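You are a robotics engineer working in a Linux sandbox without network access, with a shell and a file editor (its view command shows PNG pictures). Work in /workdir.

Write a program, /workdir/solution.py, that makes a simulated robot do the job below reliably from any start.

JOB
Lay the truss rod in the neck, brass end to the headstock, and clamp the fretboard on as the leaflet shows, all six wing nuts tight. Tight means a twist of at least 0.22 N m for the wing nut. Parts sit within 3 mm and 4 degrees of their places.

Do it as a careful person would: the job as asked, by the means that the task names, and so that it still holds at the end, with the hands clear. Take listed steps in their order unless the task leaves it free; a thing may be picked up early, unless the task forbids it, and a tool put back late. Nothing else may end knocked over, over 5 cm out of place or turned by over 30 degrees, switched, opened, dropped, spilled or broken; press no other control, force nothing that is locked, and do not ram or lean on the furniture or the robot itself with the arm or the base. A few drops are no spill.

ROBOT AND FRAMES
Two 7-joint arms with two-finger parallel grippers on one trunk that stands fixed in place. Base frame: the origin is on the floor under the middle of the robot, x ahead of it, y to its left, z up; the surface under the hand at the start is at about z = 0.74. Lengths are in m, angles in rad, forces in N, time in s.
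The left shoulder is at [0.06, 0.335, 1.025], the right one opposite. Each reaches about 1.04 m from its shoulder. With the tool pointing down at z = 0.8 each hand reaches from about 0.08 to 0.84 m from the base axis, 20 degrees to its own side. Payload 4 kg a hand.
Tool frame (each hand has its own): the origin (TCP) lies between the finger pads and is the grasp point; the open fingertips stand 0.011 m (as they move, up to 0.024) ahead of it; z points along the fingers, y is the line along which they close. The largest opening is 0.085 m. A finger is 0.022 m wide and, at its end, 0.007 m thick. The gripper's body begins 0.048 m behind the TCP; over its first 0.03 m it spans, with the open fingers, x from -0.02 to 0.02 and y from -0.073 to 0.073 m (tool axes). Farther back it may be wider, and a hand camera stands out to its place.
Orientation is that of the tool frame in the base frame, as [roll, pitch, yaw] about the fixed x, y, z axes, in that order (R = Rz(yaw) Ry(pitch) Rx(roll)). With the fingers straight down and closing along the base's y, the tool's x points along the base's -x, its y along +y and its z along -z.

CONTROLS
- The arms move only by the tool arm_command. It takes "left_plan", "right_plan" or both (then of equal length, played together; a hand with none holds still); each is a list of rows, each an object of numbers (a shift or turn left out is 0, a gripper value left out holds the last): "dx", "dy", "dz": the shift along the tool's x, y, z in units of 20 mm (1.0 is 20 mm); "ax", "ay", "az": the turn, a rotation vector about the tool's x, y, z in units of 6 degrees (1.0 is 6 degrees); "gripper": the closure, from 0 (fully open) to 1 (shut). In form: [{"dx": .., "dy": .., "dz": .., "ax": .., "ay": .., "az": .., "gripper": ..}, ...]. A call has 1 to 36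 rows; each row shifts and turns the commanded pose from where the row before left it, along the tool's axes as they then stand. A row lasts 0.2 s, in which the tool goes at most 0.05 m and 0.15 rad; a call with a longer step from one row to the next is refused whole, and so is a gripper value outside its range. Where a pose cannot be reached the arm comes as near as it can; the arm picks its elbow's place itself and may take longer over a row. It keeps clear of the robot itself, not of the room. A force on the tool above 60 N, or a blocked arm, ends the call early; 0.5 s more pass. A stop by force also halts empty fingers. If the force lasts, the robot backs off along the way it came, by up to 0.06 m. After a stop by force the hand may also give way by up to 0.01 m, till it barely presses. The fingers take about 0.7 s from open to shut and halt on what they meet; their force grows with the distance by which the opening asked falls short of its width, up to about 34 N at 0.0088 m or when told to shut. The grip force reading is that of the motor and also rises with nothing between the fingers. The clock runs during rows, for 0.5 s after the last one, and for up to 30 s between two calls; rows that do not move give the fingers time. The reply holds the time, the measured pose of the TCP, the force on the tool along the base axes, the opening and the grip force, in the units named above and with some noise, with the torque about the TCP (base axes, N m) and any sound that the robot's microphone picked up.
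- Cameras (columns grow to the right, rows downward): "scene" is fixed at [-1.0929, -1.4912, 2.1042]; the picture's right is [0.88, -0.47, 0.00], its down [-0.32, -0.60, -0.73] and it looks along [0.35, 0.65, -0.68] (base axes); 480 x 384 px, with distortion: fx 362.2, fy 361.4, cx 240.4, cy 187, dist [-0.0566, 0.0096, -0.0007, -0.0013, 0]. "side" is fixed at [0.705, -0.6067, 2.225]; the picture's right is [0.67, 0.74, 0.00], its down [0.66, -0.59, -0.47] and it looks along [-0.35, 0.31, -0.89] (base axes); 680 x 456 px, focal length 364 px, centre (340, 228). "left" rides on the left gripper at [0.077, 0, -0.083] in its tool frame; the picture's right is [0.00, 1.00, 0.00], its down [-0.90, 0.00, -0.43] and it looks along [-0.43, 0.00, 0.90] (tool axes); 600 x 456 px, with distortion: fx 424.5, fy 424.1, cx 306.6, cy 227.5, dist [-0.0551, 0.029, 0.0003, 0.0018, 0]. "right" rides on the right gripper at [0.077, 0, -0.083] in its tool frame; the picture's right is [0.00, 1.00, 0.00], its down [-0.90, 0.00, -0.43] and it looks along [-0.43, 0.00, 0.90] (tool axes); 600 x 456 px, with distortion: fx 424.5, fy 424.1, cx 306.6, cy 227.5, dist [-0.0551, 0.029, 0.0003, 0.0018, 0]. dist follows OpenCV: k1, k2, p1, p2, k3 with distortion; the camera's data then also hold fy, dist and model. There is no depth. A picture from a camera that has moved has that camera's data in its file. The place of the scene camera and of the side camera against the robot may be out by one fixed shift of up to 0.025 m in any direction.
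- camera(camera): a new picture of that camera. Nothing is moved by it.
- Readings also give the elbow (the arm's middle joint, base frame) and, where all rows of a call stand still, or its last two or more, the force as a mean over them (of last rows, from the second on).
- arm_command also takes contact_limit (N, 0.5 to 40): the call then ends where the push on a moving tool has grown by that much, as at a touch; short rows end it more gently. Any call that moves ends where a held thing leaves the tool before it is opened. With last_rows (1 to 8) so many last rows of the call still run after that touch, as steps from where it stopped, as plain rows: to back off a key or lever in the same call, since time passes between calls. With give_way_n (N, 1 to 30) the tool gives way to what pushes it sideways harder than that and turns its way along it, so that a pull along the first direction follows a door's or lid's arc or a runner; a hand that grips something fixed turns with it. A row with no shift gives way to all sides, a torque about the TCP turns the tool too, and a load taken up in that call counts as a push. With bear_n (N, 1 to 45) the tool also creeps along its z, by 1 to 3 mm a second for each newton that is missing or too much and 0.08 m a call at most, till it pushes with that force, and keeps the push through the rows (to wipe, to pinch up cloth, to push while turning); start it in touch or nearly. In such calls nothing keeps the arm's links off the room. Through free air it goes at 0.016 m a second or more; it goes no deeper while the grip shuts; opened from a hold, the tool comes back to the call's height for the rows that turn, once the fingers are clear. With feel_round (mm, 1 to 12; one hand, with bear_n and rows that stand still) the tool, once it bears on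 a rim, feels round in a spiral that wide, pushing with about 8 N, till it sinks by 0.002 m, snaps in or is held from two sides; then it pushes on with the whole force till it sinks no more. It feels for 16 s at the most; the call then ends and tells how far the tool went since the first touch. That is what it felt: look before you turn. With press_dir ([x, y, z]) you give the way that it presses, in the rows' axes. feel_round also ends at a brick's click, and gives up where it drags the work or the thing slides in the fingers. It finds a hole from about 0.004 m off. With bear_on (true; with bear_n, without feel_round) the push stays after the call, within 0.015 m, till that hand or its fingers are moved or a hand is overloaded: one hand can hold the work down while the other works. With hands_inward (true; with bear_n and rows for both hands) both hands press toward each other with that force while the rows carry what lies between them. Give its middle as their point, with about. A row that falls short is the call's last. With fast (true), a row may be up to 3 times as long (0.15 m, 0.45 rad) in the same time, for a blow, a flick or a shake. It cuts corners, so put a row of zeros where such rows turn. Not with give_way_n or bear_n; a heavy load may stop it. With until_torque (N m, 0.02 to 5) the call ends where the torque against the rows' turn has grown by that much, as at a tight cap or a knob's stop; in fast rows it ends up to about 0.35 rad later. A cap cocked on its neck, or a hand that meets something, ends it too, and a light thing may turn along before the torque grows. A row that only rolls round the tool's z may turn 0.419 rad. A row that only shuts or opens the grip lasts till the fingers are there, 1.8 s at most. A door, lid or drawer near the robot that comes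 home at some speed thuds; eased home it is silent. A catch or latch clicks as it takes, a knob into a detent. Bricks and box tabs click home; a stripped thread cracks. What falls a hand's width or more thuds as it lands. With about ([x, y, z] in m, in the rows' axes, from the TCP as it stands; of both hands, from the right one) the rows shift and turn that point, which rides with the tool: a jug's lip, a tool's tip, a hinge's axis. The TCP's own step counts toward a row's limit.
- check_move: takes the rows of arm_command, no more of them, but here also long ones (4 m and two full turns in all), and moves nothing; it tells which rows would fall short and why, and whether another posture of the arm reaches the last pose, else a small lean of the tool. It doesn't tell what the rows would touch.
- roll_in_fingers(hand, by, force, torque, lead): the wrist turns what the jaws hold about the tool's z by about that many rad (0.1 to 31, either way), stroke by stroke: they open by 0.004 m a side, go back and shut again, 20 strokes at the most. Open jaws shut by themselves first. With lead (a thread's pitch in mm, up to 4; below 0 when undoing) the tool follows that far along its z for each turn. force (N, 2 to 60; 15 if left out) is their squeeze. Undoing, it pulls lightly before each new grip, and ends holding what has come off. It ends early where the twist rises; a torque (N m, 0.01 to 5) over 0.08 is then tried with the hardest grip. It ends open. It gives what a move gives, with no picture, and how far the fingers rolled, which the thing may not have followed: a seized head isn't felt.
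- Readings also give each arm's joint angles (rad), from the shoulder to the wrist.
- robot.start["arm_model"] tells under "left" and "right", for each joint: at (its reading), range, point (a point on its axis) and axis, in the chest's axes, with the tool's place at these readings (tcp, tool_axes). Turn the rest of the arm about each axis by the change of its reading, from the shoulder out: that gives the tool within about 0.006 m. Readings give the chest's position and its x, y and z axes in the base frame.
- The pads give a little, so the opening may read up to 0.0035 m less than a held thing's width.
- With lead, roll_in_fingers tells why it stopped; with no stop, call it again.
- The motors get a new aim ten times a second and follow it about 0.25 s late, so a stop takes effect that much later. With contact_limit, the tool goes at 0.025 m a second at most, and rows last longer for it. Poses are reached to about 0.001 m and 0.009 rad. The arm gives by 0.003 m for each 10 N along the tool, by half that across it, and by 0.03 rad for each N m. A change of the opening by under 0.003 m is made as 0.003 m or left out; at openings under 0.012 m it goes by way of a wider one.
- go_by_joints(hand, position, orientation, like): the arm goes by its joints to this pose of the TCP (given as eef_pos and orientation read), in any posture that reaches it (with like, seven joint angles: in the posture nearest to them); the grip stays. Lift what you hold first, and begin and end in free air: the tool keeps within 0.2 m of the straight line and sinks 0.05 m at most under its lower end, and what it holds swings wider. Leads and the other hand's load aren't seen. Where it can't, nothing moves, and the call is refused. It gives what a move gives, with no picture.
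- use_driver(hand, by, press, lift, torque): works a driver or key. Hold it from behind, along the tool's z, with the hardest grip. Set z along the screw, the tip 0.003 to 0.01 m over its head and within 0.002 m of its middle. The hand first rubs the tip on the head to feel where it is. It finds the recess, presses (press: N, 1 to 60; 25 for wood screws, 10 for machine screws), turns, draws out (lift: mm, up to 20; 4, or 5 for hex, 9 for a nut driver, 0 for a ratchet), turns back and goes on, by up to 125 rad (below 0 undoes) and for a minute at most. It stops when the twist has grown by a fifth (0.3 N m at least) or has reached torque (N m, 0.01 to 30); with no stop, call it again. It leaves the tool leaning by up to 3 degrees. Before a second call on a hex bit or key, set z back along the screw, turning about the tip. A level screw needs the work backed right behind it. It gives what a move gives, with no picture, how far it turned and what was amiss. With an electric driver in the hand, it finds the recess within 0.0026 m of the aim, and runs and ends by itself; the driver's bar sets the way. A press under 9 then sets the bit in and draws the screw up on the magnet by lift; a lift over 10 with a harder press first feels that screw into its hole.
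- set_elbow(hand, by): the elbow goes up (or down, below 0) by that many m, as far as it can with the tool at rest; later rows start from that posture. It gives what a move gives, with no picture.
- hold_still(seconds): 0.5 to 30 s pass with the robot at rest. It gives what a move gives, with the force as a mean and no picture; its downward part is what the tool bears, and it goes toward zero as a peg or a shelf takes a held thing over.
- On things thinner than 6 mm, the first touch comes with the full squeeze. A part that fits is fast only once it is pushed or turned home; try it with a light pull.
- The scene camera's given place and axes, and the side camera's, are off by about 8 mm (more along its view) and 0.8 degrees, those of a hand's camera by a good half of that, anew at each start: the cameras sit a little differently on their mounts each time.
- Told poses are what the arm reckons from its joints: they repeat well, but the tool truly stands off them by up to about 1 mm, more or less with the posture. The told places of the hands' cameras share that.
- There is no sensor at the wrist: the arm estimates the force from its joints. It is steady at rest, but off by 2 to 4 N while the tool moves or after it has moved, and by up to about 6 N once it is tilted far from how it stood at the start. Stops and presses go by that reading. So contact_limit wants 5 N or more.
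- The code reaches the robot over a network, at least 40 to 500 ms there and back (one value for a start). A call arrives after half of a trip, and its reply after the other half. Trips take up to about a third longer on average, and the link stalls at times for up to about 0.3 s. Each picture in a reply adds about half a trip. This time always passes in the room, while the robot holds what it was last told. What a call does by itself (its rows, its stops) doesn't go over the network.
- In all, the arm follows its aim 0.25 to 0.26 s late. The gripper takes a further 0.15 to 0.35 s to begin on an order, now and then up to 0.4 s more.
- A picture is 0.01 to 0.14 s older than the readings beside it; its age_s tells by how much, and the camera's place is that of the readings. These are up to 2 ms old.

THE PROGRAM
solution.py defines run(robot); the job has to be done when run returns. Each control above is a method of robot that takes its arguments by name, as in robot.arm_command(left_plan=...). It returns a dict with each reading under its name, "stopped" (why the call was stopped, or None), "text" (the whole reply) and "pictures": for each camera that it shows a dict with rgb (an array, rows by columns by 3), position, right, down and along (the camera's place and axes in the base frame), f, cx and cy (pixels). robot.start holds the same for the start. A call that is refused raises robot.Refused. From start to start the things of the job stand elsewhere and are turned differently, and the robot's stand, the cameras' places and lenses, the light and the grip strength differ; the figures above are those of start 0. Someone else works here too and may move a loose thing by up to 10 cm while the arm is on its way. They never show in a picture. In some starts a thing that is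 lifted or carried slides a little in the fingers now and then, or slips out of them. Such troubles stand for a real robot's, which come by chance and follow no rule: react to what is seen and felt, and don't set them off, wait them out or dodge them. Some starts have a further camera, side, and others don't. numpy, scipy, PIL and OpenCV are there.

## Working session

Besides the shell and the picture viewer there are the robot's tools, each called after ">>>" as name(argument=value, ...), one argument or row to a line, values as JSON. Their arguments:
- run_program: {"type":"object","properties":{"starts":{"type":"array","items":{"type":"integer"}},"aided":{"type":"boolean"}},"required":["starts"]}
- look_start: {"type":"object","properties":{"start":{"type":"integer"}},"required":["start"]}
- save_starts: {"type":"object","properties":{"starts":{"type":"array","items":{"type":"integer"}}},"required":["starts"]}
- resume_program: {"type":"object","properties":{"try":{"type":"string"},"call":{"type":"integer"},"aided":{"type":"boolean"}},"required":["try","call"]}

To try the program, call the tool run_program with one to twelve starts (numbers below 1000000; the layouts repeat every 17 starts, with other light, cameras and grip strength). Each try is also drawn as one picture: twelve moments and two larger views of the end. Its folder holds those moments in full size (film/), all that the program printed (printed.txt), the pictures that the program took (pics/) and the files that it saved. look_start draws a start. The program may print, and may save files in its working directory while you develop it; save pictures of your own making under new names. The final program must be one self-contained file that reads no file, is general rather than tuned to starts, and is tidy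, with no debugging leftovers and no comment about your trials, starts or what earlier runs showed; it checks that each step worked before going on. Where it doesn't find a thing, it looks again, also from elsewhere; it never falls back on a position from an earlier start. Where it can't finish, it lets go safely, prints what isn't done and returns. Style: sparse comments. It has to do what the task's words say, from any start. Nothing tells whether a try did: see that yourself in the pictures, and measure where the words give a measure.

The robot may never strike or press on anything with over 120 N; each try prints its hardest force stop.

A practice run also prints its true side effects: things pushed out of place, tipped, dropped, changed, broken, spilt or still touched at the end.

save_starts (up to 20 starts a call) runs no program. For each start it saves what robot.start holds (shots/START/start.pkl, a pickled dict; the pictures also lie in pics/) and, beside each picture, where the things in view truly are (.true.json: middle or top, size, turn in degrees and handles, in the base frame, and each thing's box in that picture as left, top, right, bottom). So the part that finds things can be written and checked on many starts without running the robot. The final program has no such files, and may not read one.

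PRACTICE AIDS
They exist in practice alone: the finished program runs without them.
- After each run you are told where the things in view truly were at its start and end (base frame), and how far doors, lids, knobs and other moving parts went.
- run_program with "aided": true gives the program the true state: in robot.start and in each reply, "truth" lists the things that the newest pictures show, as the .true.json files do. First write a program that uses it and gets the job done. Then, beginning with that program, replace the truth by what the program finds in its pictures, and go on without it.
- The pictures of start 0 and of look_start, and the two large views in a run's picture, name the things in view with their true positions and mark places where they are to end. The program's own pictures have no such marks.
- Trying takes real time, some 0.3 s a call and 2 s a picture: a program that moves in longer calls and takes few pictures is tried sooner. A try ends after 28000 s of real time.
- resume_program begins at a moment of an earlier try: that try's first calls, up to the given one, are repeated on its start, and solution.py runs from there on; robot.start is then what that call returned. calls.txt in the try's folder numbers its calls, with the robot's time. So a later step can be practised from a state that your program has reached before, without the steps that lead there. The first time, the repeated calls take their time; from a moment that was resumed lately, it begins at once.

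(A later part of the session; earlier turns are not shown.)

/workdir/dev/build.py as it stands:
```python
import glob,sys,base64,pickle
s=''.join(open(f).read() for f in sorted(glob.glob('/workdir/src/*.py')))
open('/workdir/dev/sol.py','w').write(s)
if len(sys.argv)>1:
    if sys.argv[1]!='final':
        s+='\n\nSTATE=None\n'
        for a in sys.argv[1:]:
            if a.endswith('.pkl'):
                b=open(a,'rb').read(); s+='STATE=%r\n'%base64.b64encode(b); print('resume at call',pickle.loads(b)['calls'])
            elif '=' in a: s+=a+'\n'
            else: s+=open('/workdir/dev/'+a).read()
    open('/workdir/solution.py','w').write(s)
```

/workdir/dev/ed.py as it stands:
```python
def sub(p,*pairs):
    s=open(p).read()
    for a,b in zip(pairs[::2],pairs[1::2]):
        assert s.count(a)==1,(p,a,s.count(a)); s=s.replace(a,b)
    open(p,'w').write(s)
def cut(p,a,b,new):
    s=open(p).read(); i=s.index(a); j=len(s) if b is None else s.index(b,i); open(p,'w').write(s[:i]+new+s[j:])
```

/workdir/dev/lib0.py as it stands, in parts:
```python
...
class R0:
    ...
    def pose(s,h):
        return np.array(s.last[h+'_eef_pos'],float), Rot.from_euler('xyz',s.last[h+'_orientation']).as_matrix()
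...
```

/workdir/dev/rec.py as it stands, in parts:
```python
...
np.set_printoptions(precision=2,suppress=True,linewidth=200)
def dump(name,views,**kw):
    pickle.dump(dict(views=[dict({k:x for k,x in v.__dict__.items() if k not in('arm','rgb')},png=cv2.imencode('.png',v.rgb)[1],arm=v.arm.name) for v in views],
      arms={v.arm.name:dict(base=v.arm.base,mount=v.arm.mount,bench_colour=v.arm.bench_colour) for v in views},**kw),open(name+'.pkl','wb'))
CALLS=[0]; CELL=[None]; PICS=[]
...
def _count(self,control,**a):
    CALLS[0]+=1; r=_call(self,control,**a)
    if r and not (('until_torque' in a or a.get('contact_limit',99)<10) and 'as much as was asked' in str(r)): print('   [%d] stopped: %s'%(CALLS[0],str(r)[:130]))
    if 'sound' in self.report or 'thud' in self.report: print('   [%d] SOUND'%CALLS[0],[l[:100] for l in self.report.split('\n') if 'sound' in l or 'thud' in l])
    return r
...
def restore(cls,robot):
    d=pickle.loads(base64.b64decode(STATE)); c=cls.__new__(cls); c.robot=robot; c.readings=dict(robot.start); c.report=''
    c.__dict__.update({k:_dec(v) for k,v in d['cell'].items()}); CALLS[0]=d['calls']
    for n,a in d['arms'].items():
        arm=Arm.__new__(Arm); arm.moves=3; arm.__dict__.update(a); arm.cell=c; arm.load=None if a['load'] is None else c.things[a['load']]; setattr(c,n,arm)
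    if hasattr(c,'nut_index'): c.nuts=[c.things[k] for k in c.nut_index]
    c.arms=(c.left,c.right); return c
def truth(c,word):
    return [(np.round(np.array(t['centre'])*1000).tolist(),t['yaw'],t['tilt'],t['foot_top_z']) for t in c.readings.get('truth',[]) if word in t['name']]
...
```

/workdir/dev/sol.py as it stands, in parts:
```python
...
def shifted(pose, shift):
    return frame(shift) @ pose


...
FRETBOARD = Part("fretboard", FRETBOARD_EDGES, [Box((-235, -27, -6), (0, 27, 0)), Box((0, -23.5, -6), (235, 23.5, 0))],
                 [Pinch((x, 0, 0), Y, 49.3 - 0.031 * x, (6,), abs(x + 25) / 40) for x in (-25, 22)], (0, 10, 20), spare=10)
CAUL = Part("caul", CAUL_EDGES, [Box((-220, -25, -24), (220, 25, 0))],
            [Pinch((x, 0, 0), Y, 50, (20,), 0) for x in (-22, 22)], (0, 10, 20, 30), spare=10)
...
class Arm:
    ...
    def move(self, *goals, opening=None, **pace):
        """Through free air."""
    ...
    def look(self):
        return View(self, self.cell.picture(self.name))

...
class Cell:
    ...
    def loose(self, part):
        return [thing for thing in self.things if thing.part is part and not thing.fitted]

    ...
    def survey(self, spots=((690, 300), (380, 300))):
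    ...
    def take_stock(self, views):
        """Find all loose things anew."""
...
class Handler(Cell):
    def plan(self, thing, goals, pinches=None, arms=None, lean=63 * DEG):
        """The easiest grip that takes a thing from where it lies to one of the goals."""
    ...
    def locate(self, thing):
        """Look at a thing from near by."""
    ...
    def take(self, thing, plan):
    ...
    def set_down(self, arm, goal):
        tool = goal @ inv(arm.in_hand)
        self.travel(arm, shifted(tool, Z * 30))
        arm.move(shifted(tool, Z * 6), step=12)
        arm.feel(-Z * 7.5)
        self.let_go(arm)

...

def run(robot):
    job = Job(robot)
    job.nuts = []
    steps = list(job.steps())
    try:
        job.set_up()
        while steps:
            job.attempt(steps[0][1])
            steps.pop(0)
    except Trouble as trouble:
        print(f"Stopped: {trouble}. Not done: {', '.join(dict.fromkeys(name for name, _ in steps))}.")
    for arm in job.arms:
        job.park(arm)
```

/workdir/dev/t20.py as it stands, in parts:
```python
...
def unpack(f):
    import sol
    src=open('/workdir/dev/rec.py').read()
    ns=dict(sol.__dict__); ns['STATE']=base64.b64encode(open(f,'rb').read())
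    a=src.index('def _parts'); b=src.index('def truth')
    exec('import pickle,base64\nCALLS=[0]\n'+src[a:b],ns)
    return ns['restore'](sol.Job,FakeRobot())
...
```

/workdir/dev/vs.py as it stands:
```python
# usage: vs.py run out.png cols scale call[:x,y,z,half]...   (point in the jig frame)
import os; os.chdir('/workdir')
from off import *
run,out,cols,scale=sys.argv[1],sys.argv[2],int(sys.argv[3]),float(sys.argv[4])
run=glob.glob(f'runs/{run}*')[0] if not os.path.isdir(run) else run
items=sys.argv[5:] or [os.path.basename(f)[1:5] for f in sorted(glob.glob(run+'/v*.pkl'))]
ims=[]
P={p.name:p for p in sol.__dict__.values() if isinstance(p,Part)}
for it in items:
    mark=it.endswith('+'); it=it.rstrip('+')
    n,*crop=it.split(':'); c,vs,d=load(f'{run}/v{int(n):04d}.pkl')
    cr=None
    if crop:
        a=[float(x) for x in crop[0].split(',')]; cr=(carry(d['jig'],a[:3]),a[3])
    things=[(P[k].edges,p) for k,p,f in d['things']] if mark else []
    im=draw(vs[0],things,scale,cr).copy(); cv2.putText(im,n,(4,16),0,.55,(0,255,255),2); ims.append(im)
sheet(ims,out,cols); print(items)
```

>>> run_program(
  starts=[0,1,2,3,4,6],
)

```text
start 0: the program ran to its end; ended at 987 s after 383 calls; force stops 0; side effects: none; picture: runs/029_start0/film.png
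truly, at the start (base frame, m): blue truss rod middle [0.773, 0.376, 0.745], turned -89.0 degrees; slotted rosewood fretboard middle [0.697, 0.354, 0.76], turned -86.0 degrees; long maple caul middle [0.689, -0.137, 0.752], turned -92.0 degrees; brass locating pin middle [0.604, -0.231, 0.766], turned -88.0 degrees; brass locating pin middle [0.606, -0.287, 0.766], turned -88.0 degrees; red clamp bar middle [0.758, 0.031, 0.746], turned -8.0 degrees; red clamp bar middle [0.759, -0.156, 0.746], turned 0.0 degrees; red clamp bar middle [0.879, -0.212, 0.746], turned 5.0 degrees; wing nut middle [0.433, -0.005, 0.748], turned -54.0 degrees; wing nut middle [0.694, -0.403, 0.748], turned 45.0 degrees; wing nut middle [0.761, -0.27, 0.748], turned 4.0 degrees; wing nut middle [0.545, -0.194, 0.757], turned -39.0 degrees; wing nut middle [0.774, -0.331, 0.748], turned 120.0 degrees; wing nut board middle [0.557, -0.261, 0.75], turned -88.0 degrees; neck clamping jig middle [0.557, 0.19, 0.79], turned -90.0 degrees; short brace middle [0.567, -0.564, 0.745], turned 0.0 degrees
truly, at the end (base frame, m): blue truss rod middle [0.557, 0.114, 0.783], turned -90.0 degrees; slotted rosewood fretboard middle [0.557, 0.105, 0.791], turned -90.0 degrees; long maple caul middle [0.557, 0.105, 0.806], turned -90.0 degrees; red clamp bar middle [0.558, 0.256, 0.824], turned -90.0 degrees; red clamp bar middle [0.558, -0.045, 0.825], turned -90.0 degrees; red clamp bar middle [0.558, 0.106, 0.824], turned -90.0 degrees; wing nut middle [0.694, -0.403, 0.748], turned 45.0 degrees; wing nut middle [0.761, -0.27, 0.748], turned 4.0 degrees; wing nut middle [0.319, -0.094, 0.748], turned -101.0 degrees; wing nut middle [0.4, 0.019, 0.748], turned 63.0 degrees; short tone bar middle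 [0.432, -0.608, 0.747], turned 2.0 degrees; long tone bar middle [0.442, -0.652, 0.747], turned -1.0 degrees; red-marked cross brace middle [0.497, -0.698, 0.747], turned 0.0 degrees
ean 30 twist 0.9 stretch 717 cost 4.5 -> goal lean 30 twist -0.9
     got width 25.0
  [208] measured clamp bar: change in its own axes [ 0.38 -0.45  0.29] mm [ 0.   -0.12 -0.  ] deg
   check clamp bar 0.88 1.17 [ 0.68  0.3   0.25  0.   -0.46  0.09]
## step 7 lay_bar call 215 t=513
  [218] take clamp bar [758.08  31.38 751.21] yaw 82.4 tilt 0.0 right: width 25 open 37 lean 30 twist 1.1 stretch 707 cost 2.2 -> goal lean 30 twist -1.1
     got width 25.0
  [226] measured clamp bar: change in its own axes [-0.2  -0.24  0.38] mm [-0.   -0.24 -0.04] deg
   check clamp bar 0.53 1.12 [ 0.56  0.46  0.66 -0.   -0.16  0.  ]
## step 8 start_nut call 233 t=565
  [237] take wing nut [441.52   1.22 748.16] yaw -54.0 tilt 90.0 left: width 39 open 51 lean 54 twist -1.9 stretch 527 cost 2.4 -> goal lean 36 twist 0.6
     got width 38.6
  [253] take wing nut [396.53  -2.31 739.84] yaw 177.1 tilt 0.0 right: width 17 open 29 lean 0 twist 2.3 stretch 476 cost 0.8 -> goal lean 0 twist -0.0
     got width 16.8
   nut on stud [-0.   -0.17 -3.19] [ 0.4 -2.2  2.1]
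   turned [-0.14 -0.05 -4.29] [ 1.  -1.1  3. ]
   pulled [-0.14 -0.05 -4.29] [ 1.8 -0.7 -7.4]
## step 9 run_down call 265 t=649
## step 10 start_nut call 301 t=773
  [305] take wing nut [ 552.26 -185.52  757.1 ] yaw 141.3 tilt 90.0 right: width 39 open 51 lean 60 twist 1.2 stretch 333 cost 3.1 -> goal lean 30 twist 0.6
Trying again: the jaws closed to 0 mm on the wing nut.
  [325] take wing nut [ 760.54 -258.99  748.3 ] yaw -176.9 tilt 90.0 right: width 39 open 51 lean 30 twist -1.4 stretch 717 cost 2.8 -> goal lean 60 twist 1.0
   [326] right rows 34 {} -> [ 759.08 -293.58  808.43] lean 23 miss [ -3.88   9.58   3.58  -6.27 -16.17  30.3 ] joints [-3.06 -1.47 -1.49  0.5  -1.96  1.86 -0.57] elbow [ 0.48 -0.28  1.06] F [-0.7 -0.1  0. ]
       t: 839.4
Trying again: the right hand was stopped on its way: the arm fell short.
  [340] take wing nut [ 331.44 -106.13  748.24] yaw 93.0 tilt 90.0 left: width 39 open 64 lean 31 twist 1.4 stretch 567 cost 5.1 -> goal lean 60 twist 1.2
Trying again: the jaws closed to 12 mm on the wing nut.
  [360] take wing nut [ 765.   -335.53  748.24] yaw -59.3 tilt 90.0 right: width 18 open 30 lean 0 twist 2.1 stretch 715 cost 1.2 -> goal lean 1 twist -0.0
     got width 17.2
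  [375] take wing nut [388.98   5.93 747.88] yaw 44.9 tilt 90.0 right: width 39 open 57 lean 30 twist -1.4 stretch 470 cost 3.8 -> goal lean 60 twist 1.0
STOPPED the jaws closed to 11 mm on the wing nut 20
END t=986 calls 383

start 1: the program ran to its end; ended at 280 s after 135 calls; force stops 0; side effects: none; picture: runs/029_start1/film.png
truly, at the start (base frame, m): blue truss rod middle [0.75, 0.329, 0.745], turned -89.0 degrees; slotted rosewood fretboard middle [0.679, 0.37, 0.76], turned -89.0 degrees; long maple caul middle [0.682, -0.139, 0.752], turned -91.0 degrees; brass locating pin middle [0.58, -0.224, 0.766], turned -86.0 degrees; brass locating pin middle [0.584, -0.28, 0.766], turned -86.0 degrees; red clamp bar middle [0.757, 0.01, 0.746], turned 0.0 degrees; red clamp bar middle [0.773, -0.173, 0.746], turned 179.0 degrees; red clamp bar middle [0.781, -0.378, 0.746], turned 164.0 degrees; wing nut middle [0.587, -0.412, 0.748], turned -131.0 degrees; wing nut middle [0.387, -0.269, 0.748], turned 166.0 degrees; wing nut middle [0.38, -0.386, 0.748], turned -76.0 degrees; wing nut middle [0.516, -0.24, 0.757], turned 133.0 degrees; wing nut middle [0.747, -0.063, 0.75], turned 80.0 degrees; wing nut middle [0.919, -0.142, 0.748], turned -78.0 degrees; neck clamping jig middle [0.557, 0.19, 0.79], turned -90.0 degrees; wing nut board middle [0.534, -0.256, 0.75], turned -86.0 degrees
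truly, at the end (base frame, m): blue truss rod middle [0.557, 0.114, 0.783], turned -90.0 degrees; slotted rosewood fretboard middle [0.679, 0.37, 0.76], turned -89.0 degrees; long maple caul middle [0.682, -0.139, 0.752], turned -91.0 degrees; red clamp bar middle [0.757, 0.01, 0.746], turned 0.0 degrees; red clamp bar middle [0.773, -0.173, 0.746], turned 179.0 degrees; red clamp bar middle [0.781, -0.378, 0.746], turned 164.0 degrees; wing nut middle [0.587, -0.412, 0.748], turned -131.0 degrees; wing nut middle [0.387, -0.269, 0.748], turned 166.0 degrees; wing nut middle [0.38, -0.386, 0.748], turned -76.0 degrees; wing nut middle [0.514, -0.238, 0.757], turned 133.0 degrees; wing nut middle [0.747, -0.063, 0.75], turned 80.0 degrees; wing nut middle [0.919, -0.142, 0.748], turned -78.0 degrees; short tone bar middle [0.432, -0.608, 0.747], turned 2.0 degrees; long tone bar middle [0.442, -0.652, 0.747], turned -1.0 degrees; short brace middle [0.567, -0.564, 0.745], turned 0.0 degrees; red-marked cross brace middle [0.497, -0.698, 0.747], turned 0.0 degrees
## step 0 lay_rod call 36 t=78
  [38] take truss rod [750.41 330.57 748.57] yaw 90.9 tilt 0.0 left: width 6 open 18 lean 0 twist 1.5 stretch 692 cost 1.0 -> goal lean 0 twist 1.2
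     got width 6.0
  [49] measured truss rod: change in its own axes [-0.12  0.18  0.74] mm [ 0.01  0.24 -0.2 ] deg
   check truss rod 0.77 0.58 [ 0.07 -0.16  0.08 -0.13 -0.   -0.01]
## step 1 set_pin call 68 t=138
Trying again: the pin is not where it was.
  [83] take pin [ 583.85 -279.71  781.13] yaw 94.4 tilt 0.0 right: width 5 open 17 lean 0 twist -0.0 stretch 533 cost 0.5 -> goal lean 0 twist 0.1
     got width 4.8
   check pin 0.86 0.11 [-0.05  0.02  0.1  -0.01 -0.01  0.  ]
## step 2 set_pin call 96 t=194
Trying again: the pin is not where it was.
Trying again: the pin is not where it was.
Trying again: the pin is not where it was.
STOPPED the pin is not where it was 28
END t=280 calls 135

start 2: the program ran to its end; ended at 272 s after 105 calls; force stops 0; side effects: none; picture: runs/029_start2/film.png
truly, at the start (base frame, m): blue truss rod middle [0.767, 0.288, 0.745], turned -88.0 degrees; slotted rosewood fretboard middle [0.69, 0.287, 0.76], turned -95.0 degrees; long maple caul middle [0.674, -0.21, 0.752], turned -92.0 degrees; brass locating pin middle [0.6, -0.292, 0.766], turned -90.0 degrees; brass locating pin middle [0.6, -0.348, 0.766], turned -90.0 degrees; red clamp bar middle [0.748, -0.031, 0.746], turned 7.0 degrees; red clamp bar middle [0.9, -0.296, 0.746], turned -169.0 degrees; red clamp bar middle [0.817, -0.347, 0.746], turned -26.0 degrees; wing nut middle [0.502, -0.462, 0.748], turned 50.0 degrees; wing nut middle [0.753, -0.461, 0.748], turned 152.0 degrees; wing nut middle [0.743, -0.194, 0.748], turned 116.0 degrees; wing nut middle [0.666, -0.502, 0.748], turned -155.0 degrees; short brace middle [0.567, -0.614, 0.745], turned 0.0 degrees; wing nut board middle [0.552, -0.32, 0.75], turned -90.0 degrees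; neck clamping jig middle [0.557, 0.14, 0.79], turned -90.0 degrees; short brace middle [0.587, -0.658, 0.745], turned 3.0 degrees
truly, at the end (base frame, m): blue truss rod middle [0.557, 0.064, 0.783], turned -90.0 degrees; slotted rosewood fretboard middle [0.69, 0.287, 0.76], turned -95.0 degrees; long maple caul middle [0.674, -0.21, 0.752], turned -92.0 degrees; red clamp bar middle [0.748, -0.031, 0.746], turned 7.0 degrees; red clamp bar middle [0.9, -0.296, 0.746], turned -169.0 degrees; red clamp bar middle [0.817, -0.347, 0.746], turned -26.0 degrees; wing nut middle [0.416, -0.381, 0.748], turned 71.0 degrees; wing nut middle [0.753, -0.461, 0.748], turned 152.0 degrees; wing nut middle [0.369, -0.216, 0.748], turned -84.0 degrees; short tone bar middle [0.432, -0.658, 0.747], turned 2.0 degrees; long tone bar middle [0.442, -0.702, 0.747], turned -1.0 degrees; short brace middle [0.567, -0.614, 0.745], turned 0.0 degrees; wing nut board middle [0.552, -0.32, 0.75], turned -90.0 degrees; red-marked cross brace middle [0.497, -0.748, 0.747], turned 0.0 degrees
## step 0 lay_rod call 36 t=94
  [38] take truss rod [766.44 287.88 748.4 ] yaw 91.9 tilt 0.0 left: width 6 open 18 lean 0 twist 1.5 stretch 710 cost 1.1 -> goal lean 0 twist 1.1
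     got width 6.0
  [49] measured truss rod: change in its own axes [0.33 0.04 0.74] mm [-0.01  0.15 -0.22] deg
   check truss rod 0.77 0.22 [-0.    0.08  0.13 -0.02 -0.   -0.01]
## step 1 set_pin call 65 t=164
Trying again: the pin is not where it was.
Trying again: the pin is not where it was.
Trying again: the pin is not where it was.
STOPPED the pin is not where it was 29
END t=272 calls 105

start 3: the program ran to its end; ended at 837 s after 362 calls; force stops 0; side effects: none; picture: runs/029_start3/film.png
truly, at the start (base frame, m): blue truss rod middle [0.753, 0.327, 0.745], turned -90.0 degrees; slotted rosewood fretboard middle [0.679, 0.334, 0.76], turned -88.0 degrees; long maple caul middle [0.667, -0.153, 0.752], turned -91.0 degrees; brass locating pin middle [0.563, -0.274, 0.766], turned -82.0 degrees; brass locating pin middle [0.571, -0.329, 0.766], turned -82.0 degrees; red clamp bar middle [0.756, 0.029, 0.746], turned 0.0 degrees; red clamp bar middle [0.727, -0.183, 0.746], turned -4.0 degrees; red clamp bar middle [0.818, -0.298, 0.746], turned 138.0 degrees; wing nut middle [0.389, -0.119, 0.748], turned -82.0 degrees; wing nut middle [0.501, -0.237, 0.757], turned -87.0 degrees; wing nut middle [0.514, -0.364, 0.757], turned 114.0 degrees; wing nut middle [0.787, -0.19, 0.748], turned 105.0 degrees; wing nut board middle [0.52, -0.308, 0.75], turned -82.0 degrees; short brace middle [0.567, -0.564, 0.745], turned 0.0 degrees; neck clamping jig middle [0.557, 0.19, 0.79], turned -90.0 degrees; short brace middle [0.587, -0.608, 0.745], turned 3.0 degrees
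truly, at the end (base frame, m): blue truss rod middle [0.557, 0.114, 0.783], turned -90.0 degrees; slotted rosewood fretboard middle [0.557, 0.106, 0.791], turned -90.0 degrees; long maple caul middle [0.557, 0.105, 0.806], turned -90.0 degrees; red clamp bar middle [0.556, -0.044, 0.825], turned 90.0 degrees; red clamp bar middle [0.558, 0.106, 0.824], turned -90.0 degrees; red clamp bar middle [0.558, 0.256, 0.824], turned 90.0 degrees; wing nut middle [0.51, -0.045, 0.84], turned -87.0 degrees; wing nut middle [0.38, -0.385, 0.748], turned 40.0 degrees; wing nut middle [0.359, 0.026, 0.747], turned -134.0 degrees; short tone bar middle [0.432, -0.608, 0.747], turned 2.0 degrees; long tone bar middle [0.442, -0.652, 0.747], turned -1.0 degrees; red-marked cross brace middle [0.497, -0.698, 0.747], turned 0.0 degrees; wing nut board middle [0.523, -0.322, 0.75], turned -82.0 degrees
727.03 -182.78  751.21] yaw 86.1 tilt 0.0 right: width 25 open 37 lean 0 twist 1.3 stretch 686 cost 0.9 -> goal lean 0 twist -0.7
     got width 24.8
  [170] measured clamp bar: change in its own axes [-0.44  0.09  0.07] mm [ 0.   -0.51  0.05] deg
   check clamp bar 0.88 1.3 [ 0.82  0.25  0.75 -0.   -0.18 -0.01]
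## step 7 lay_bar call 177 t=383
  [179] take clamp bar [ 817.71 -297.49  751.22] yaw 47.6 tilt 0.0 right: width 25 open 37 lean 30 twist 1.0 stretch 654 cost 1.9 -> goal lean 30 twist -1.1
     got width 24.8
  [186] measured clamp bar: change in its own axes [-0.93  0.36  0.46] mm [-0.   -0.29  0.13] deg
   check clamp bar 1.0 1.43 [ 1.39  0.28  0.12  0.   -0.03 -0.01]
## step 8 start_nut call 193 t=420
  [197] take wing nut [ 400.19 -118.03  748.4 ] yaw -83.3 tilt 90.0 left: width 39 open 51 lean 36 twist 1.7 stretch 496 cost 2.5 -> goal lean 54 twist 1.2
     got width 38.8
  [213] take wing nut [397.49 -74.64 740.12] yaw -0.3 tilt 0.0 right: width 17 open 29 lean 0 twist 2.5 stretch 429 cost 0.9 -> goal lean 0 twist -0.0
     got width 16.8
   nut on stud [ 0.1  -0.38 -2.74] [-1.5  0.6  1.6]
   turned [ 0.15  0.04 -3.84] [-3.  -1.6  5.9]
   pulled [ 0.13 -0.   -3.74] [-0.8 -1.6 -1.4]
## step 9 run_down call 225 t=502
## step 10 start_nut call 261 t=604
  [265] take wing nut [ 511.1  -236.25  757.68] yaw 93.5 tilt 90.0 left: width 39 open 51 lean 60 twist -1.4 stretch 617 cost 3.1 -> goal lean 30 twist 0.2
Trying again: the jaws closed to 0 mm on the wing nut.
  [285] take wing nut [ 765.75 -221.33  752.06] yaw 115.2 tilt 119.4 right: width 39 open 51 lean 10 twist 0.3 stretch 675 cost 2.5 -> goal lean 39 twist -2.0
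     got width 38.8
  [300] take wing nut [386.18   4.89 748.08] yaw 45.6 tilt 90.0 left: width 39 open 57 lean 30 twist 0.1 stretch 638 cost 3.7 -> goal lean 60 twist 1.2
Trying again: the jaws closed to 0 mm on the wing nut.
  [320] take wing nut [360.48  13.29 751.79] yaw -117.4 tilt 120.4 right: width 39 open 51 lean 0 twist -1.4 stretch 460 cost 2.0 -> goal lean 30 twist 1.2
     got width 38.8
  [336] take wing nut [385.85   5.57 747.73] yaw -132.8 tilt 90.0 left: width 39 open 57 lean 30 twist 0.1 stretch 638 cost 4.1 -> goal lean 60 twist 1.2
Trying again: the jaws closed to 16 mm on the wing nut.
  [355] take wing nut [ 846.28 -189.57  747.7 ] yaw -112.5 tilt 90.0 right: width 39 open 64 lean 60 twist -0.3 stretch 522 cost 3.8 -> goal lean 30 twist 0.3
STOPPED the jaws closed to 11 mm on the wing nut 20
END t=837 calls 362

start 4: the program ran to its end; ended at 2255 s after 834 calls; force stops 0; side effects: none; picture: runs/029_start4/film.png
truly, at the start (base frame, m): blue truss rod middle [0.746, 0.335, 0.745], turned -92.0 degrees; slotted rosewood fretboard middle [0.679, 0.375, 0.76], turned -91.0 degrees; long maple caul middle [0.674, -0.137, 0.752], turned -89.0 degrees; brass locating pin middle [0.6, -0.242, 0.766], turned -90.0 degrees; brass locating pin middle [0.6, -0.298, 0.766], turned -90.0 degrees; red clamp bar middle [0.757, 0.033, 0.746], turned -178.0 degrees; red clamp bar middle [0.892, -0.2, 0.746], turned -130.0 degrees; red clamp bar middle [0.889, -0.343, 0.746], turned -117.0 degrees; wing nut middle [0.598, -0.445, 0.748], turned -92.0 degrees; wing nut middle [0.532, -0.235, 0.757], turned 3.0 degrees; wing nut middle [0.398, -0.244, 0.748], turned -75.0 degrees; wing nut middle [0.464, -0.416, 0.748], turned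 0.0 degrees; wing nut middle [0.738, -0.12, 0.748], turned 106.0 degrees; wing nut middle [0.759, -0.193, 0.748], turned 56.0 degrees; neck clamping jig middle [0.557, 0.19, 0.79], turned -90.0 degrees; wing nut board middle [0.552, -0.27, 0.75], turned -90.0 degrees
truly, at the end (base frame, m): slotted rosewood fretboard middle [0.557, 0.105, 0.791], turned -90.0 degrees; long maple caul middle [0.557, 0.106, 0.806], turned -90.0 degrees; brass locating pin middle [0.569, 0.3, 0.792], turned -48.0 degrees; red clamp bar middle [0.556, 0.255, 0.824], turned -90.0 degrees; red clamp bar middle [0.558, -0.046, 0.824], turned -90.0 degrees; red clamp bar middle [0.556, 0.105, 0.824], turned -90.0 degrees; wing nut middle [0.604, 0.255, 0.84], turned 136.0 degrees; wing nut middle [0.51, 0.255, 0.84], turned -166.0 degrees; short tone bar middle [0.432, -0.608, 0.747], turned 2.0 degrees; long tone bar middle [0.442, -0.652, 0.747], turned -1.0 degrees; red-marked cross brace middle [0.497, -0.698, 0.747], turned 0.0 degrees
he measured one
   stroke: turned 0.13 twist -0.13 rest -0.01 opening 15.9
   [777] stopped: stopped in row 4 (left hand): the torque grew by the amount asked; the commanded pose is now the measured one
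   stroke: turned 0.45 twist -0.32 rest 0.11 opening 15.6
   [780] stopped: stopped in row 3 (left hand): the torque grew by the amount asked; the commanded pose is now the measured one
   stroke: turned 0.15 twist -0.02 rest -0.16 opening 15.9
   [783] stopped: stopped in row 3 (left hand): the torque grew by the amount asked; the commanded pose is now the measured one
   stroke: turned 0.22 twist 0.52 rest 0.03 opening 17.1
## step 25 tighten call 785 t=2151
   [790] stopped: stopped in row 6 (left hand): the torque grew by the amount asked; the commanded pose is now the measured one
   stroke: turned 0.76 twist 0.53 rest 0.11 opening 17.1
## step 26 tighten call 792 t=2165
   [797] stopped: stopped in row 4 (left hand): the torque grew by the amount asked; the commanded pose is now the measured one
   stroke: turned 0.48 twist 0.25 rest 0.21 opening 16.5
   [800] stopped: stopped in row 2 (left hand): the torque grew by the amount asked; the commanded pose is now the measured one
   stroke: turned 0.02 twist 0.31 rest 0.09 opening 16.8
   [803] stopped: stopped in row 2 (left hand): the torque grew by the amount asked; the commanded pose is now the measured one
   stroke: turned 0.00 twist 0.43 rest 0.08 opening 16.8
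## step 27 tighten call 805 t=2192
   [810] stopped: stopped in row 5 (left hand): the torque grew by the amount asked; the commanded pose is now the measured one
   stroke: turned 0.55 twist 0.44 rest 0.13 opening 15.9
## step 28 tighten call 812 t=2206
   [818] stopped: stopped in row 5 (right hand): the torque grew by the amount asked; the commanded pose is now the measured one
   stroke: turned 0.49 twist 0.40 rest 0.11 opening 16.5
   [821] stopped: stopped in row 2 (right hand): the torque grew by the amount asked; the commanded pose is now the measured one
   stroke: turned 0.00 twist 0.50 rest -0.02 opening 16.8
## step 29 tighten call 823 t=2232
   [828] stopped: stopped in row 5 (right hand): the torque grew by the amount asked; the commanded pose is now the measured one
   stroke: turned 0.50 twist 0.35 rest 0.05 opening 16.5
   [831] stopped: stopped in row 2 (right hand): the torque grew by the amount asked; the commanded pose is now the measured one
   stroke: turned 0.01 twist 0.45 rest -0.09 opening 16.5
END t=2255 calls 834

start 6: the program ran to its end; ended at 342 s after 154 calls; force stops 0; side effects: none; picture: runs/029_start6/film.png
truly, at the start (base frame, m): blue truss rod middle [0.76, 0.308, 0.745], turned -93.0 degrees; slotted rosewood fretboard middle [0.683, 0.377, 0.76], turned -87.0 degrees; long maple caul middle [0.67, -0.136, 0.752], turned -90.0 degrees; brass locating pin middle [0.596, -0.236, 0.766], turned -88.0 degrees; brass locating pin middle [0.599, -0.292, 0.766], turned -88.0 degrees; red clamp bar middle [0.754, 0.013, 0.746], turned 8.0 degrees; red clamp bar middle [0.738, -0.172, 0.746], turned -6.0 degrees; red clamp bar middle [0.839, -0.245, 0.746], turned -168.0 degrees; wing nut middle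 [0.388, -0.08, 0.748], turned -91.0 degrees; wing nut middle [0.776, -0.285, 0.748], turned 43.0 degrees; wing nut middle [0.568, -0.398, 0.748], turned 3.0 degrees; wing nut middle [0.498, -0.395, 0.748], turned 9.0 degrees; wing nut middle [0.355, -0.154, 0.748], turned 99.0 degrees; wing nut middle [0.345, -0.22, 0.748], turned 32.0 degrees; wing nut board middle [0.549, -0.266, 0.75], turned -88.0 degrees; neck clamping jig middle [0.557, 0.19, 0.79], turned -90.0 degrees
truly, at the end (base frame, m): blue truss rod middle [0.557, 0.114, 0.783], turned -90.0 degrees; slotted rosewood fretboard middle [0.586, 0.095, 0.79], turned -90.0 degrees; long maple caul middle [0.67, -0.136, 0.752], turned -90.0 degrees; brass locating pin middle [0.569, 0.301, 0.792], turned -46.0 degrees; red clamp bar middle [0.754, 0.013, 0.746], turned 8.0 degrees; red clamp bar middle [0.738, -0.172, 0.746], turned -6.0 degrees; red clamp bar middle [0.839, -0.245, 0.746], turned -168.0 degrees; wing nut middle [0.388, -0.08, 0.748], turned -91.0 degrees; wing nut middle [0.776, -0.285, 0.748], turned 43.0 degrees; wing nut middle [0.568, -0.398, 0.748], turned 3.0 degrees; wing nut middle [0.498, -0.395, 0.748], turned 9.0 degrees; wing nut middle [0.355, -0.154, 0.748], turned 99.0 degrees; wing nut middle [0.345, -0.22, 0.748], turned 32.0 degrees; short tone bar middle [0.432, -0.608, 0.747], turned 2.0 degrees; long tone bar middle [0.442, -0.652, 0.747], turned -1.0 degrees; short brace middle [0.567, -0.564, 0.745], turned 0.0 degrees
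## step 0 lay_rod call 36 t=82
  [38] take truss rod [760.41 308.22 748.51] yaw 87.3 tilt 0.0 left: width 6 open 18 lean 0 twist 1.6 stretch 703 cost 1.1 -> goal lean 0 twist 1.2
     got width 6.0
  [49] measured truss rod: change in its own axes [-0.58 -0.17  0.57] mm [-0.02  0.38  0.04] deg
   check truss rod 0.77 0.26 [ 0.18 -0.03 -0.07 -0.03 -0.    0.  ]
## step 1 set_pin call 65 t=141
  [68] take pin [ 595.62 -235.16  780.3 ] yaw 92.5 tilt 0.0 right: width 5 open 17 lean 0 twist 0.1 stretch 550 cost 0.6 -> goal lean 0 twist 0.1
     got width 4.7
   check pin 0.84 0.69 [-0.12  0.38 -0.54  0.05  0.01 -0.  ]
## step 2 set_pin call 81 t=171
  [83] take pin [ 598.13 -291.1   780.32] yaw 92.5 tilt 0.0 right: width 5 open 17 lean 24 twist -0.0 stretch 412 cost 1.5 -> goal lean 24 twist -0.1
     got width 4.7
   check pin 0.84 1.28 [ 0.02  0.1   1.28 -0.02 -0.02 -0.  ]
## step 3 lay_board call 96 t=199
  [99] take fretboard [684.03 377.05 762.92] yaw 93.0 tilt 0.0 left: width 50 open 60 lean 0 twist 1.5 stretch 629 cost 0.8 -> goal lean 0 twist 1.1
   [104] stopped: stopped in row 5 (left hand): the held thing left the tool; the commanded pose is now the measured one
Trying again: the left hand was stopped on its way: stopped in row 5 (left hand): the held thing left the tool; the commanded pose is now the measured one.
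  [122] take fretboard [686.51 376.24 762.94] yaw 94.5 tilt 0.0 left: width 50 open 60 lean 0 twist 1.5 stretch 632 cost 0.8 -> goal lean 0 twist 1.1
     got width 50.0
   [128] stopped: stopped in row 24 (left hand): the held thing left the tool; the commanded pose is now the measured one
Trying again: the left hand was stopped on its way: stopped in row 24 (left hand): the held thing left the tool; the commanded pose is now the measured one.
Trying again: no loose fretboard is to be seen.
STOPPED no loose fretboard is to be seen 27
END t=342 calls 154
```

View /workdir/runs/029_start6/film.png

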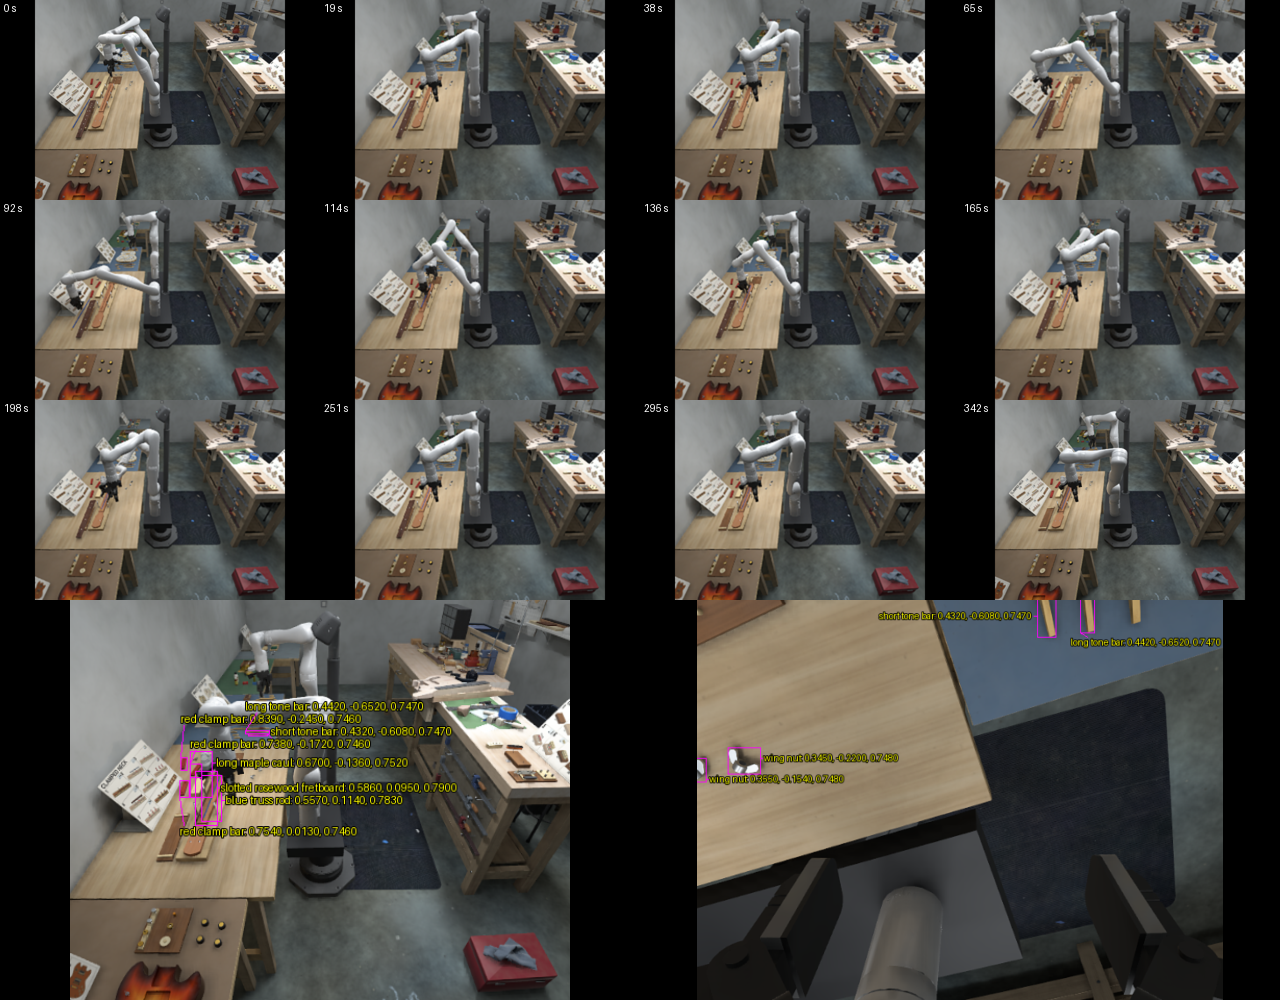

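```bash
cd /workdir; sed -n 100,129p runs/029_start6/calls.txt | cut -c1-170; ls runs/029_start6/v01*; python3 dev/vs.py runs/029_start6 a.png 2 1 130 132 135 137
```

```text
100 211.5 s arm_command
101 211.7 s camera
102 214.8 s arm_command
103 216.8 s arm_command
104 218.4 s arm_command
105 220.0 s arm_command
106 221.6 s arm_command
107 223.0 s arm_command
108 224.9 s arm_command
109 226.1 s arm_command
110 227.7 s arm_command
111 231.8 s arm_command
112 231.9 s camera
113 234.6 s arm_command
114 234.7 s camera
115 237.2 s arm_command
116 240.2 s arm_command
117 240.4 s camera
118 243.3 s arm_command
119 243.4 s camera
120 251.4 s arm_command
121 254.5 s arm_command
122 254.6 s camera
123 258.8 s arm_command
124 258.9 s camera
125 262.2 s arm_command
126 264.1 s arm_command
127 265.7 s arm_command
128 271.2 s arm_command
129 272.8 s arm_command
runs/029_start6/v0101.pkl
runs/029_start6/v0112.pkl
runs/029_start6/v0114.pkl
runs/029_start6/v0117.pkl
runs/029_start6/v0119.pkl
runs/029_start6/v0122.pkl
runs/029_start6/v0124.pkl
runs/029_start6/v0136.pkl
runs/029_start6/v0138.pkl
runs/029_start6/v0141.pkl
runs/029_start6/v0143.pkl
runs/029_start6/v0146.pkl
runs/029_start6/v0148.pkl
runs/029_start6/v0151.pkl
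runs/029_start6/v0153.pklTraceback (most recent call last):
  File "/workdir/dev/vs.py", line 11, in <module>
    n,*crop=it.split(':'); c,vs,d=load(f'{run}/v{int(n):04d}.pkl')
                                  ~~~~^^^^^^^^^^^^^^^^^^^^^^^^^^^^
  File "/workdir/dev/off.py", line 8, in load
    d=pickle.load(open(f,'rb'))
                  ~~~~^^^^^^^^
FileNotFoundError: [Errno 2] No such file or directory: 'runs/029_start6/v0130.pkl'
```

```bash
cd /workdir && python3 dev/vs.py runs/029_start6 a.png 2 1.1 136 138 141 124
```

```text
['136', '138', '141', '124']
```

View /workdir/view/a.png

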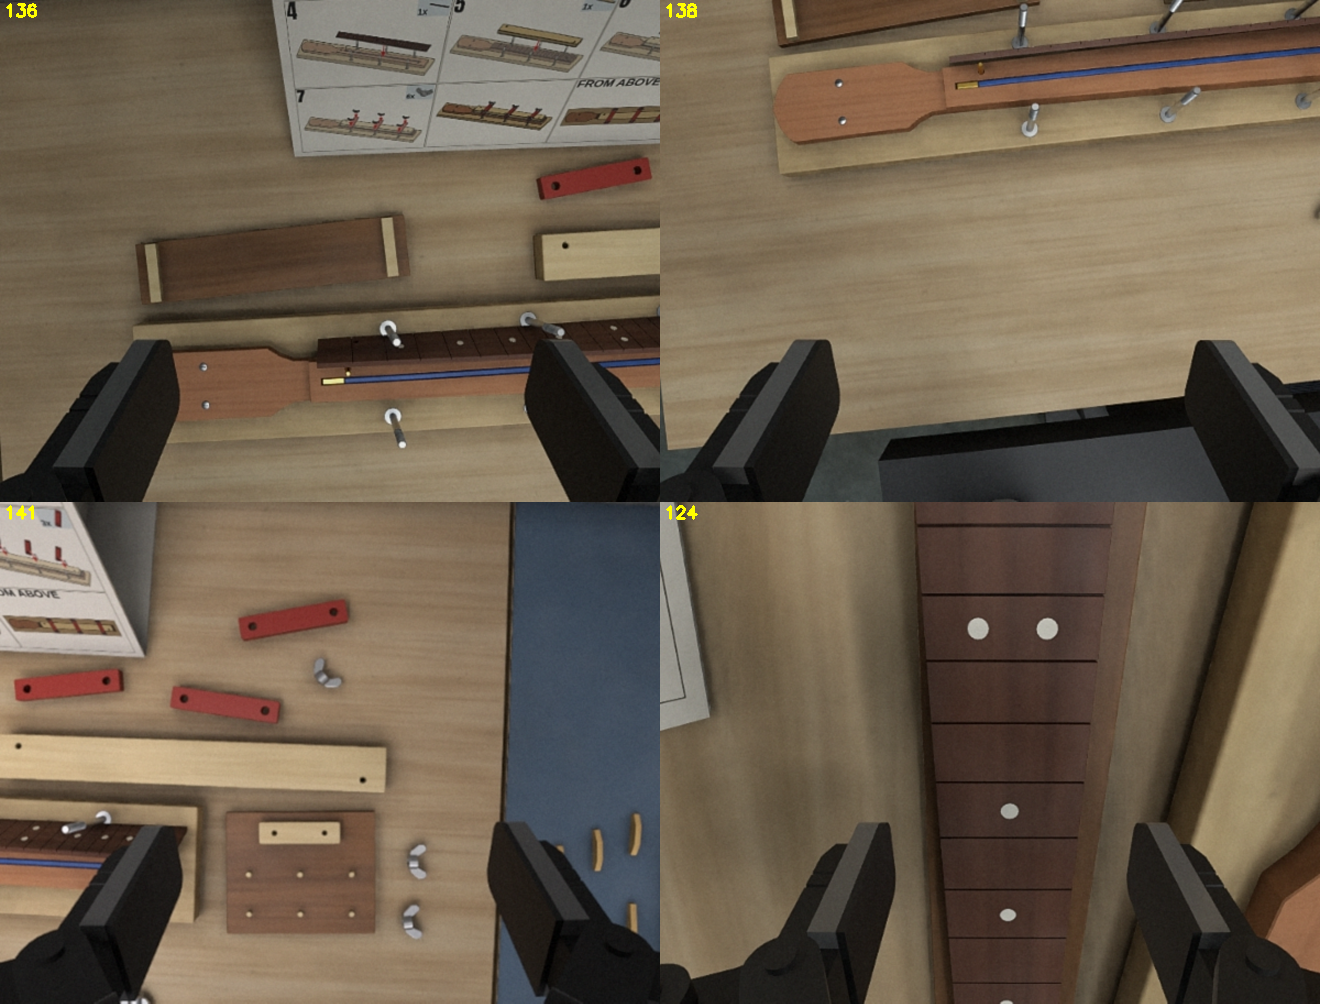

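```bash
cd /workdir && python3 - <<'E'
import sys; sys.path.insert(0,'/workdir/dev')
from ed import *
sub('/workdir/dev/rec.py',"def dump(name","""import builtins as _b
say=_b.print
def print(*a,**k):
    with open('log.txt','a') as f: _b.print(*a,file=f)
    if str(a[0]).startswith(('Trying','STOPPED','END','>')): say(*[str(x)[:110] for x in a],'[%d]'%CALLS[0])
def dump(name""","and 'as much as was asked' in str(r))","and ('as much as was asked' in str(r) or 'amount asked' in str(r)))")
open('/workdir/dev/m9.py','w').write('''def run(robot):
    c=restore(Job,robot); c.tried=[]
    FRETBOARD.pinches=[p._replace(depths=(12,)) for p in FRETBOARD.pinches]
    for part,word in ((FRETBOARD,'fretboard'),(CAUL,'caul')):
        t=c.loose(part)[0]
        for k in range(6):
            try:
                c.locate(t); home=t.pose.copy(); plan=c.plan(t,[shifted(home,Z*0.1)]); c.take(t,plan); a=plan.arm
                for d in (60,-60,60,-60):
                    a.move(shifted(a.aim,Y*d),step=12); a.look(); a.look(); tr=truth(c,word)
                    print('>',word,k,'t %.0f'%c.readings['t'],np.array(tr[0][0])-t.middle,tr[0][1:],'w %.1f'%a.opening) if d<0 else 0
                c.set_down(a,home)
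            except Trouble as e:
                print('>',word,k,e); 
                for a in c.arms: a.load=None
                c.take_stock(c.survey()); t=c.loose(part)[0]
''')
E
python3 dev/build.py rec.py runs/029_start6/ck_03.pkl m9.py
```

```text
resume at call 96
```

>>> resume_program(
  try="runs/029_start6",
  call=96,
  aided=true,
)

```text
start 6: the program ran to its end; ended at 580 s after 283 calls; force stops 0; side effects: none; picture: runs/030_start6/film.png
truly, at the start (base frame, m): blue truss rod middle [0.76, 0.308, 0.745], turned -93.0 degrees; slotted rosewood fretboard middle [0.683, 0.377, 0.76], turned -87.0 degrees; long maple caul middle [0.67, -0.136, 0.752], turned -90.0 degrees; brass locating pin middle [0.596, -0.236, 0.766], turned -88.0 degrees; brass locating pin middle [0.599, -0.292, 0.766], turned -88.0 degrees; red clamp bar middle [0.754, 0.013, 0.746], turned 8.0 degrees; red clamp bar middle [0.738, -0.172, 0.746], turned -6.0 degrees; red clamp bar middle [0.839, -0.245, 0.746], turned -168.0 degrees; wing nut middle [0.388, -0.08, 0.748], turned -91.0 degrees; wing nut middle [0.776, -0.285, 0.748], turned 43.0 degrees; wing nut middle [0.568, -0.398, 0.748], turned 3.0 degrees; wing nut middle [0.498, -0.395, 0.748], turned 9.0 degrees; wing nut middle [0.355, -0.154, 0.748], turned 99.0 degrees; wing nut middle [0.345, -0.22, 0.748], turned 32.0 degrees; wing nut board middle [0.549, -0.266, 0.75], turned -88.0 degrees; neck clamping jig middle [0.557, 0.19, 0.79], turned -90.0 degrees
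truly, at the end (base frame, m): blue truss rod middle [0.557, 0.114, 0.783], turned -90.0 degrees; slotted rosewood fretboard middle [0.687, 0.37, 0.76], turned -86.0 degrees; long maple caul middle [0.673, -0.135, 0.752], turned -90.0 degrees; red clamp bar middle [0.754, 0.013, 0.746], turned 8.0 degrees; red clamp bar middle [0.738, -0.172, 0.746], turned -6.0 degrees; red clamp bar middle [0.839, -0.245, 0.746], turned -168.0 degrees; wing nut middle [0.388, -0.08, 0.748], turned -91.0 degrees; wing nut middle [0.776, -0.285, 0.748], turned 43.0 degrees; wing nut middle [0.568, -0.398, 0.748], turned 3.0 degrees; wing nut middle [0.498, -0.395, 0.748], turned 9.0 degrees; wing nut middle [0.355, -0.154, 0.748], turned 99.0 degrees; wing nut middle [0.345, -0.22, 0.748], turned 32.0 degrees; wing nut board middle [0.549, -0.266, 0.75], turned -87.0 degrees; leaflet middle [0.89, 0.134, 0.873], turned -91.0 degrees; neck clamping jig middle [0.557, 0.19, 0.79], turned -90.0 degrees
> fretboard 0 the left hand was stopped on its way: stopped in row 5 (left hand): the held thing left the tool; the commande [104]
> fretboard 1 t 263 [-0.7   4.15 -0.08] (-87.0, 0, [0.802, 0.808]) w 50.0 [127]
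> fretboard 1 t 267 [-0.64  1.64 -3.68] (-87.0, 1, [0.794, 0.809]) w 50.0 [133]
> fretboard 2 t 292 [ 0.02  4.87 -0.94] (-87.0, 0, [0.801, 0.807]) w 50.0 [151]
> fretboard 2 t 297 [-0.57  4.77 -1.24] (-87.0, 0, [0.801, 0.807]) w 50.0 [157]
> fretboard 3 t 320 [0.09 4.51 0.32] (-86.0, 0, [0.802, 0.808]) w 50.0 [175]
> fretboard 3 t 325 [-0.71  3.91  0.02] (-86.0, 0, [0.801, 0.807]) w 50.0 [181]
> fretboard 4 t 349 [-0.6   4.66  0.32] (-86.0, 0, [0.802, 0.808]) w 50.0 [199]
> fretboard 4 t 354 [-0.17  4.27 -0.28] (-86.0, 0, [0.801, 0.808]) w 50.0 [205]
> fretboard 5 t 379 [-0.23  4.36  0.65] (-86.0, 0, [0.801, 0.807]) w 50.0 [223]
> fretboard 5 t 383 [0.17 3.96 0.75] (-86.0, 0, [0.801, 0.807]) w 50.0 [229]
> caul 0 t 415 [0.27 0.66 0.65] (-90.0, 0, [0.784, 0.809]) w 50.0 [248]
> caul 0 t 420 [-0.13  0.76  0.45] (-90.0, 0, [0.784, 0.809]) w 50.0 [254]
> caul 1 t 446 [ 0.23 -0.39  1.45] (-90.0, 0, [0.785, 0.81]) w 50.0 [272]
> caul 1 t 451 [ 0.23 -1.39  1.25] (-90.0, 0, [0.785, 0.81]) w 50.0 [278]
> caul 2 t 475 [ 0.04 -0.95  1.82] (-90.0, 0, [0.784, 0.809]) w 50.0 [296]
> caul 2 t 480 [0.53 0.05 2.12] (-90.0, 0, [0.784, 0.81]) w 50.0 [302]
> caul 3 t 504 [ 0.14 -0.58  1.6 ] (-90.0, 0, [0.784, 0.809]) w 50.0 [320]
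> caul 3 t 509 [ 0.14 -0.48  2.  ] (-90.0, 0, [0.784, 0.809]) w 50.0 [326]
> caul 4 t 535 [ 0.27 -0.9   2.19] (-90.0, 0, [0.784, 0.809]) w 50.0 [344]
> caul 4 t 540 [ 0.17 -1.    1.69] (-90.0, 0, [0.785, 0.81]) w 50.0 [350]
> caul 5 t 566 [-0.41  0.34  1.91] (-90.0, 0, [0.784, 0.809]) w 50.0 [368]
> caul 5 t 570 [-0.11 -0.26  2.01] (-90.0, 0, [0.784, 0.81]) w 50.0 [374]
```

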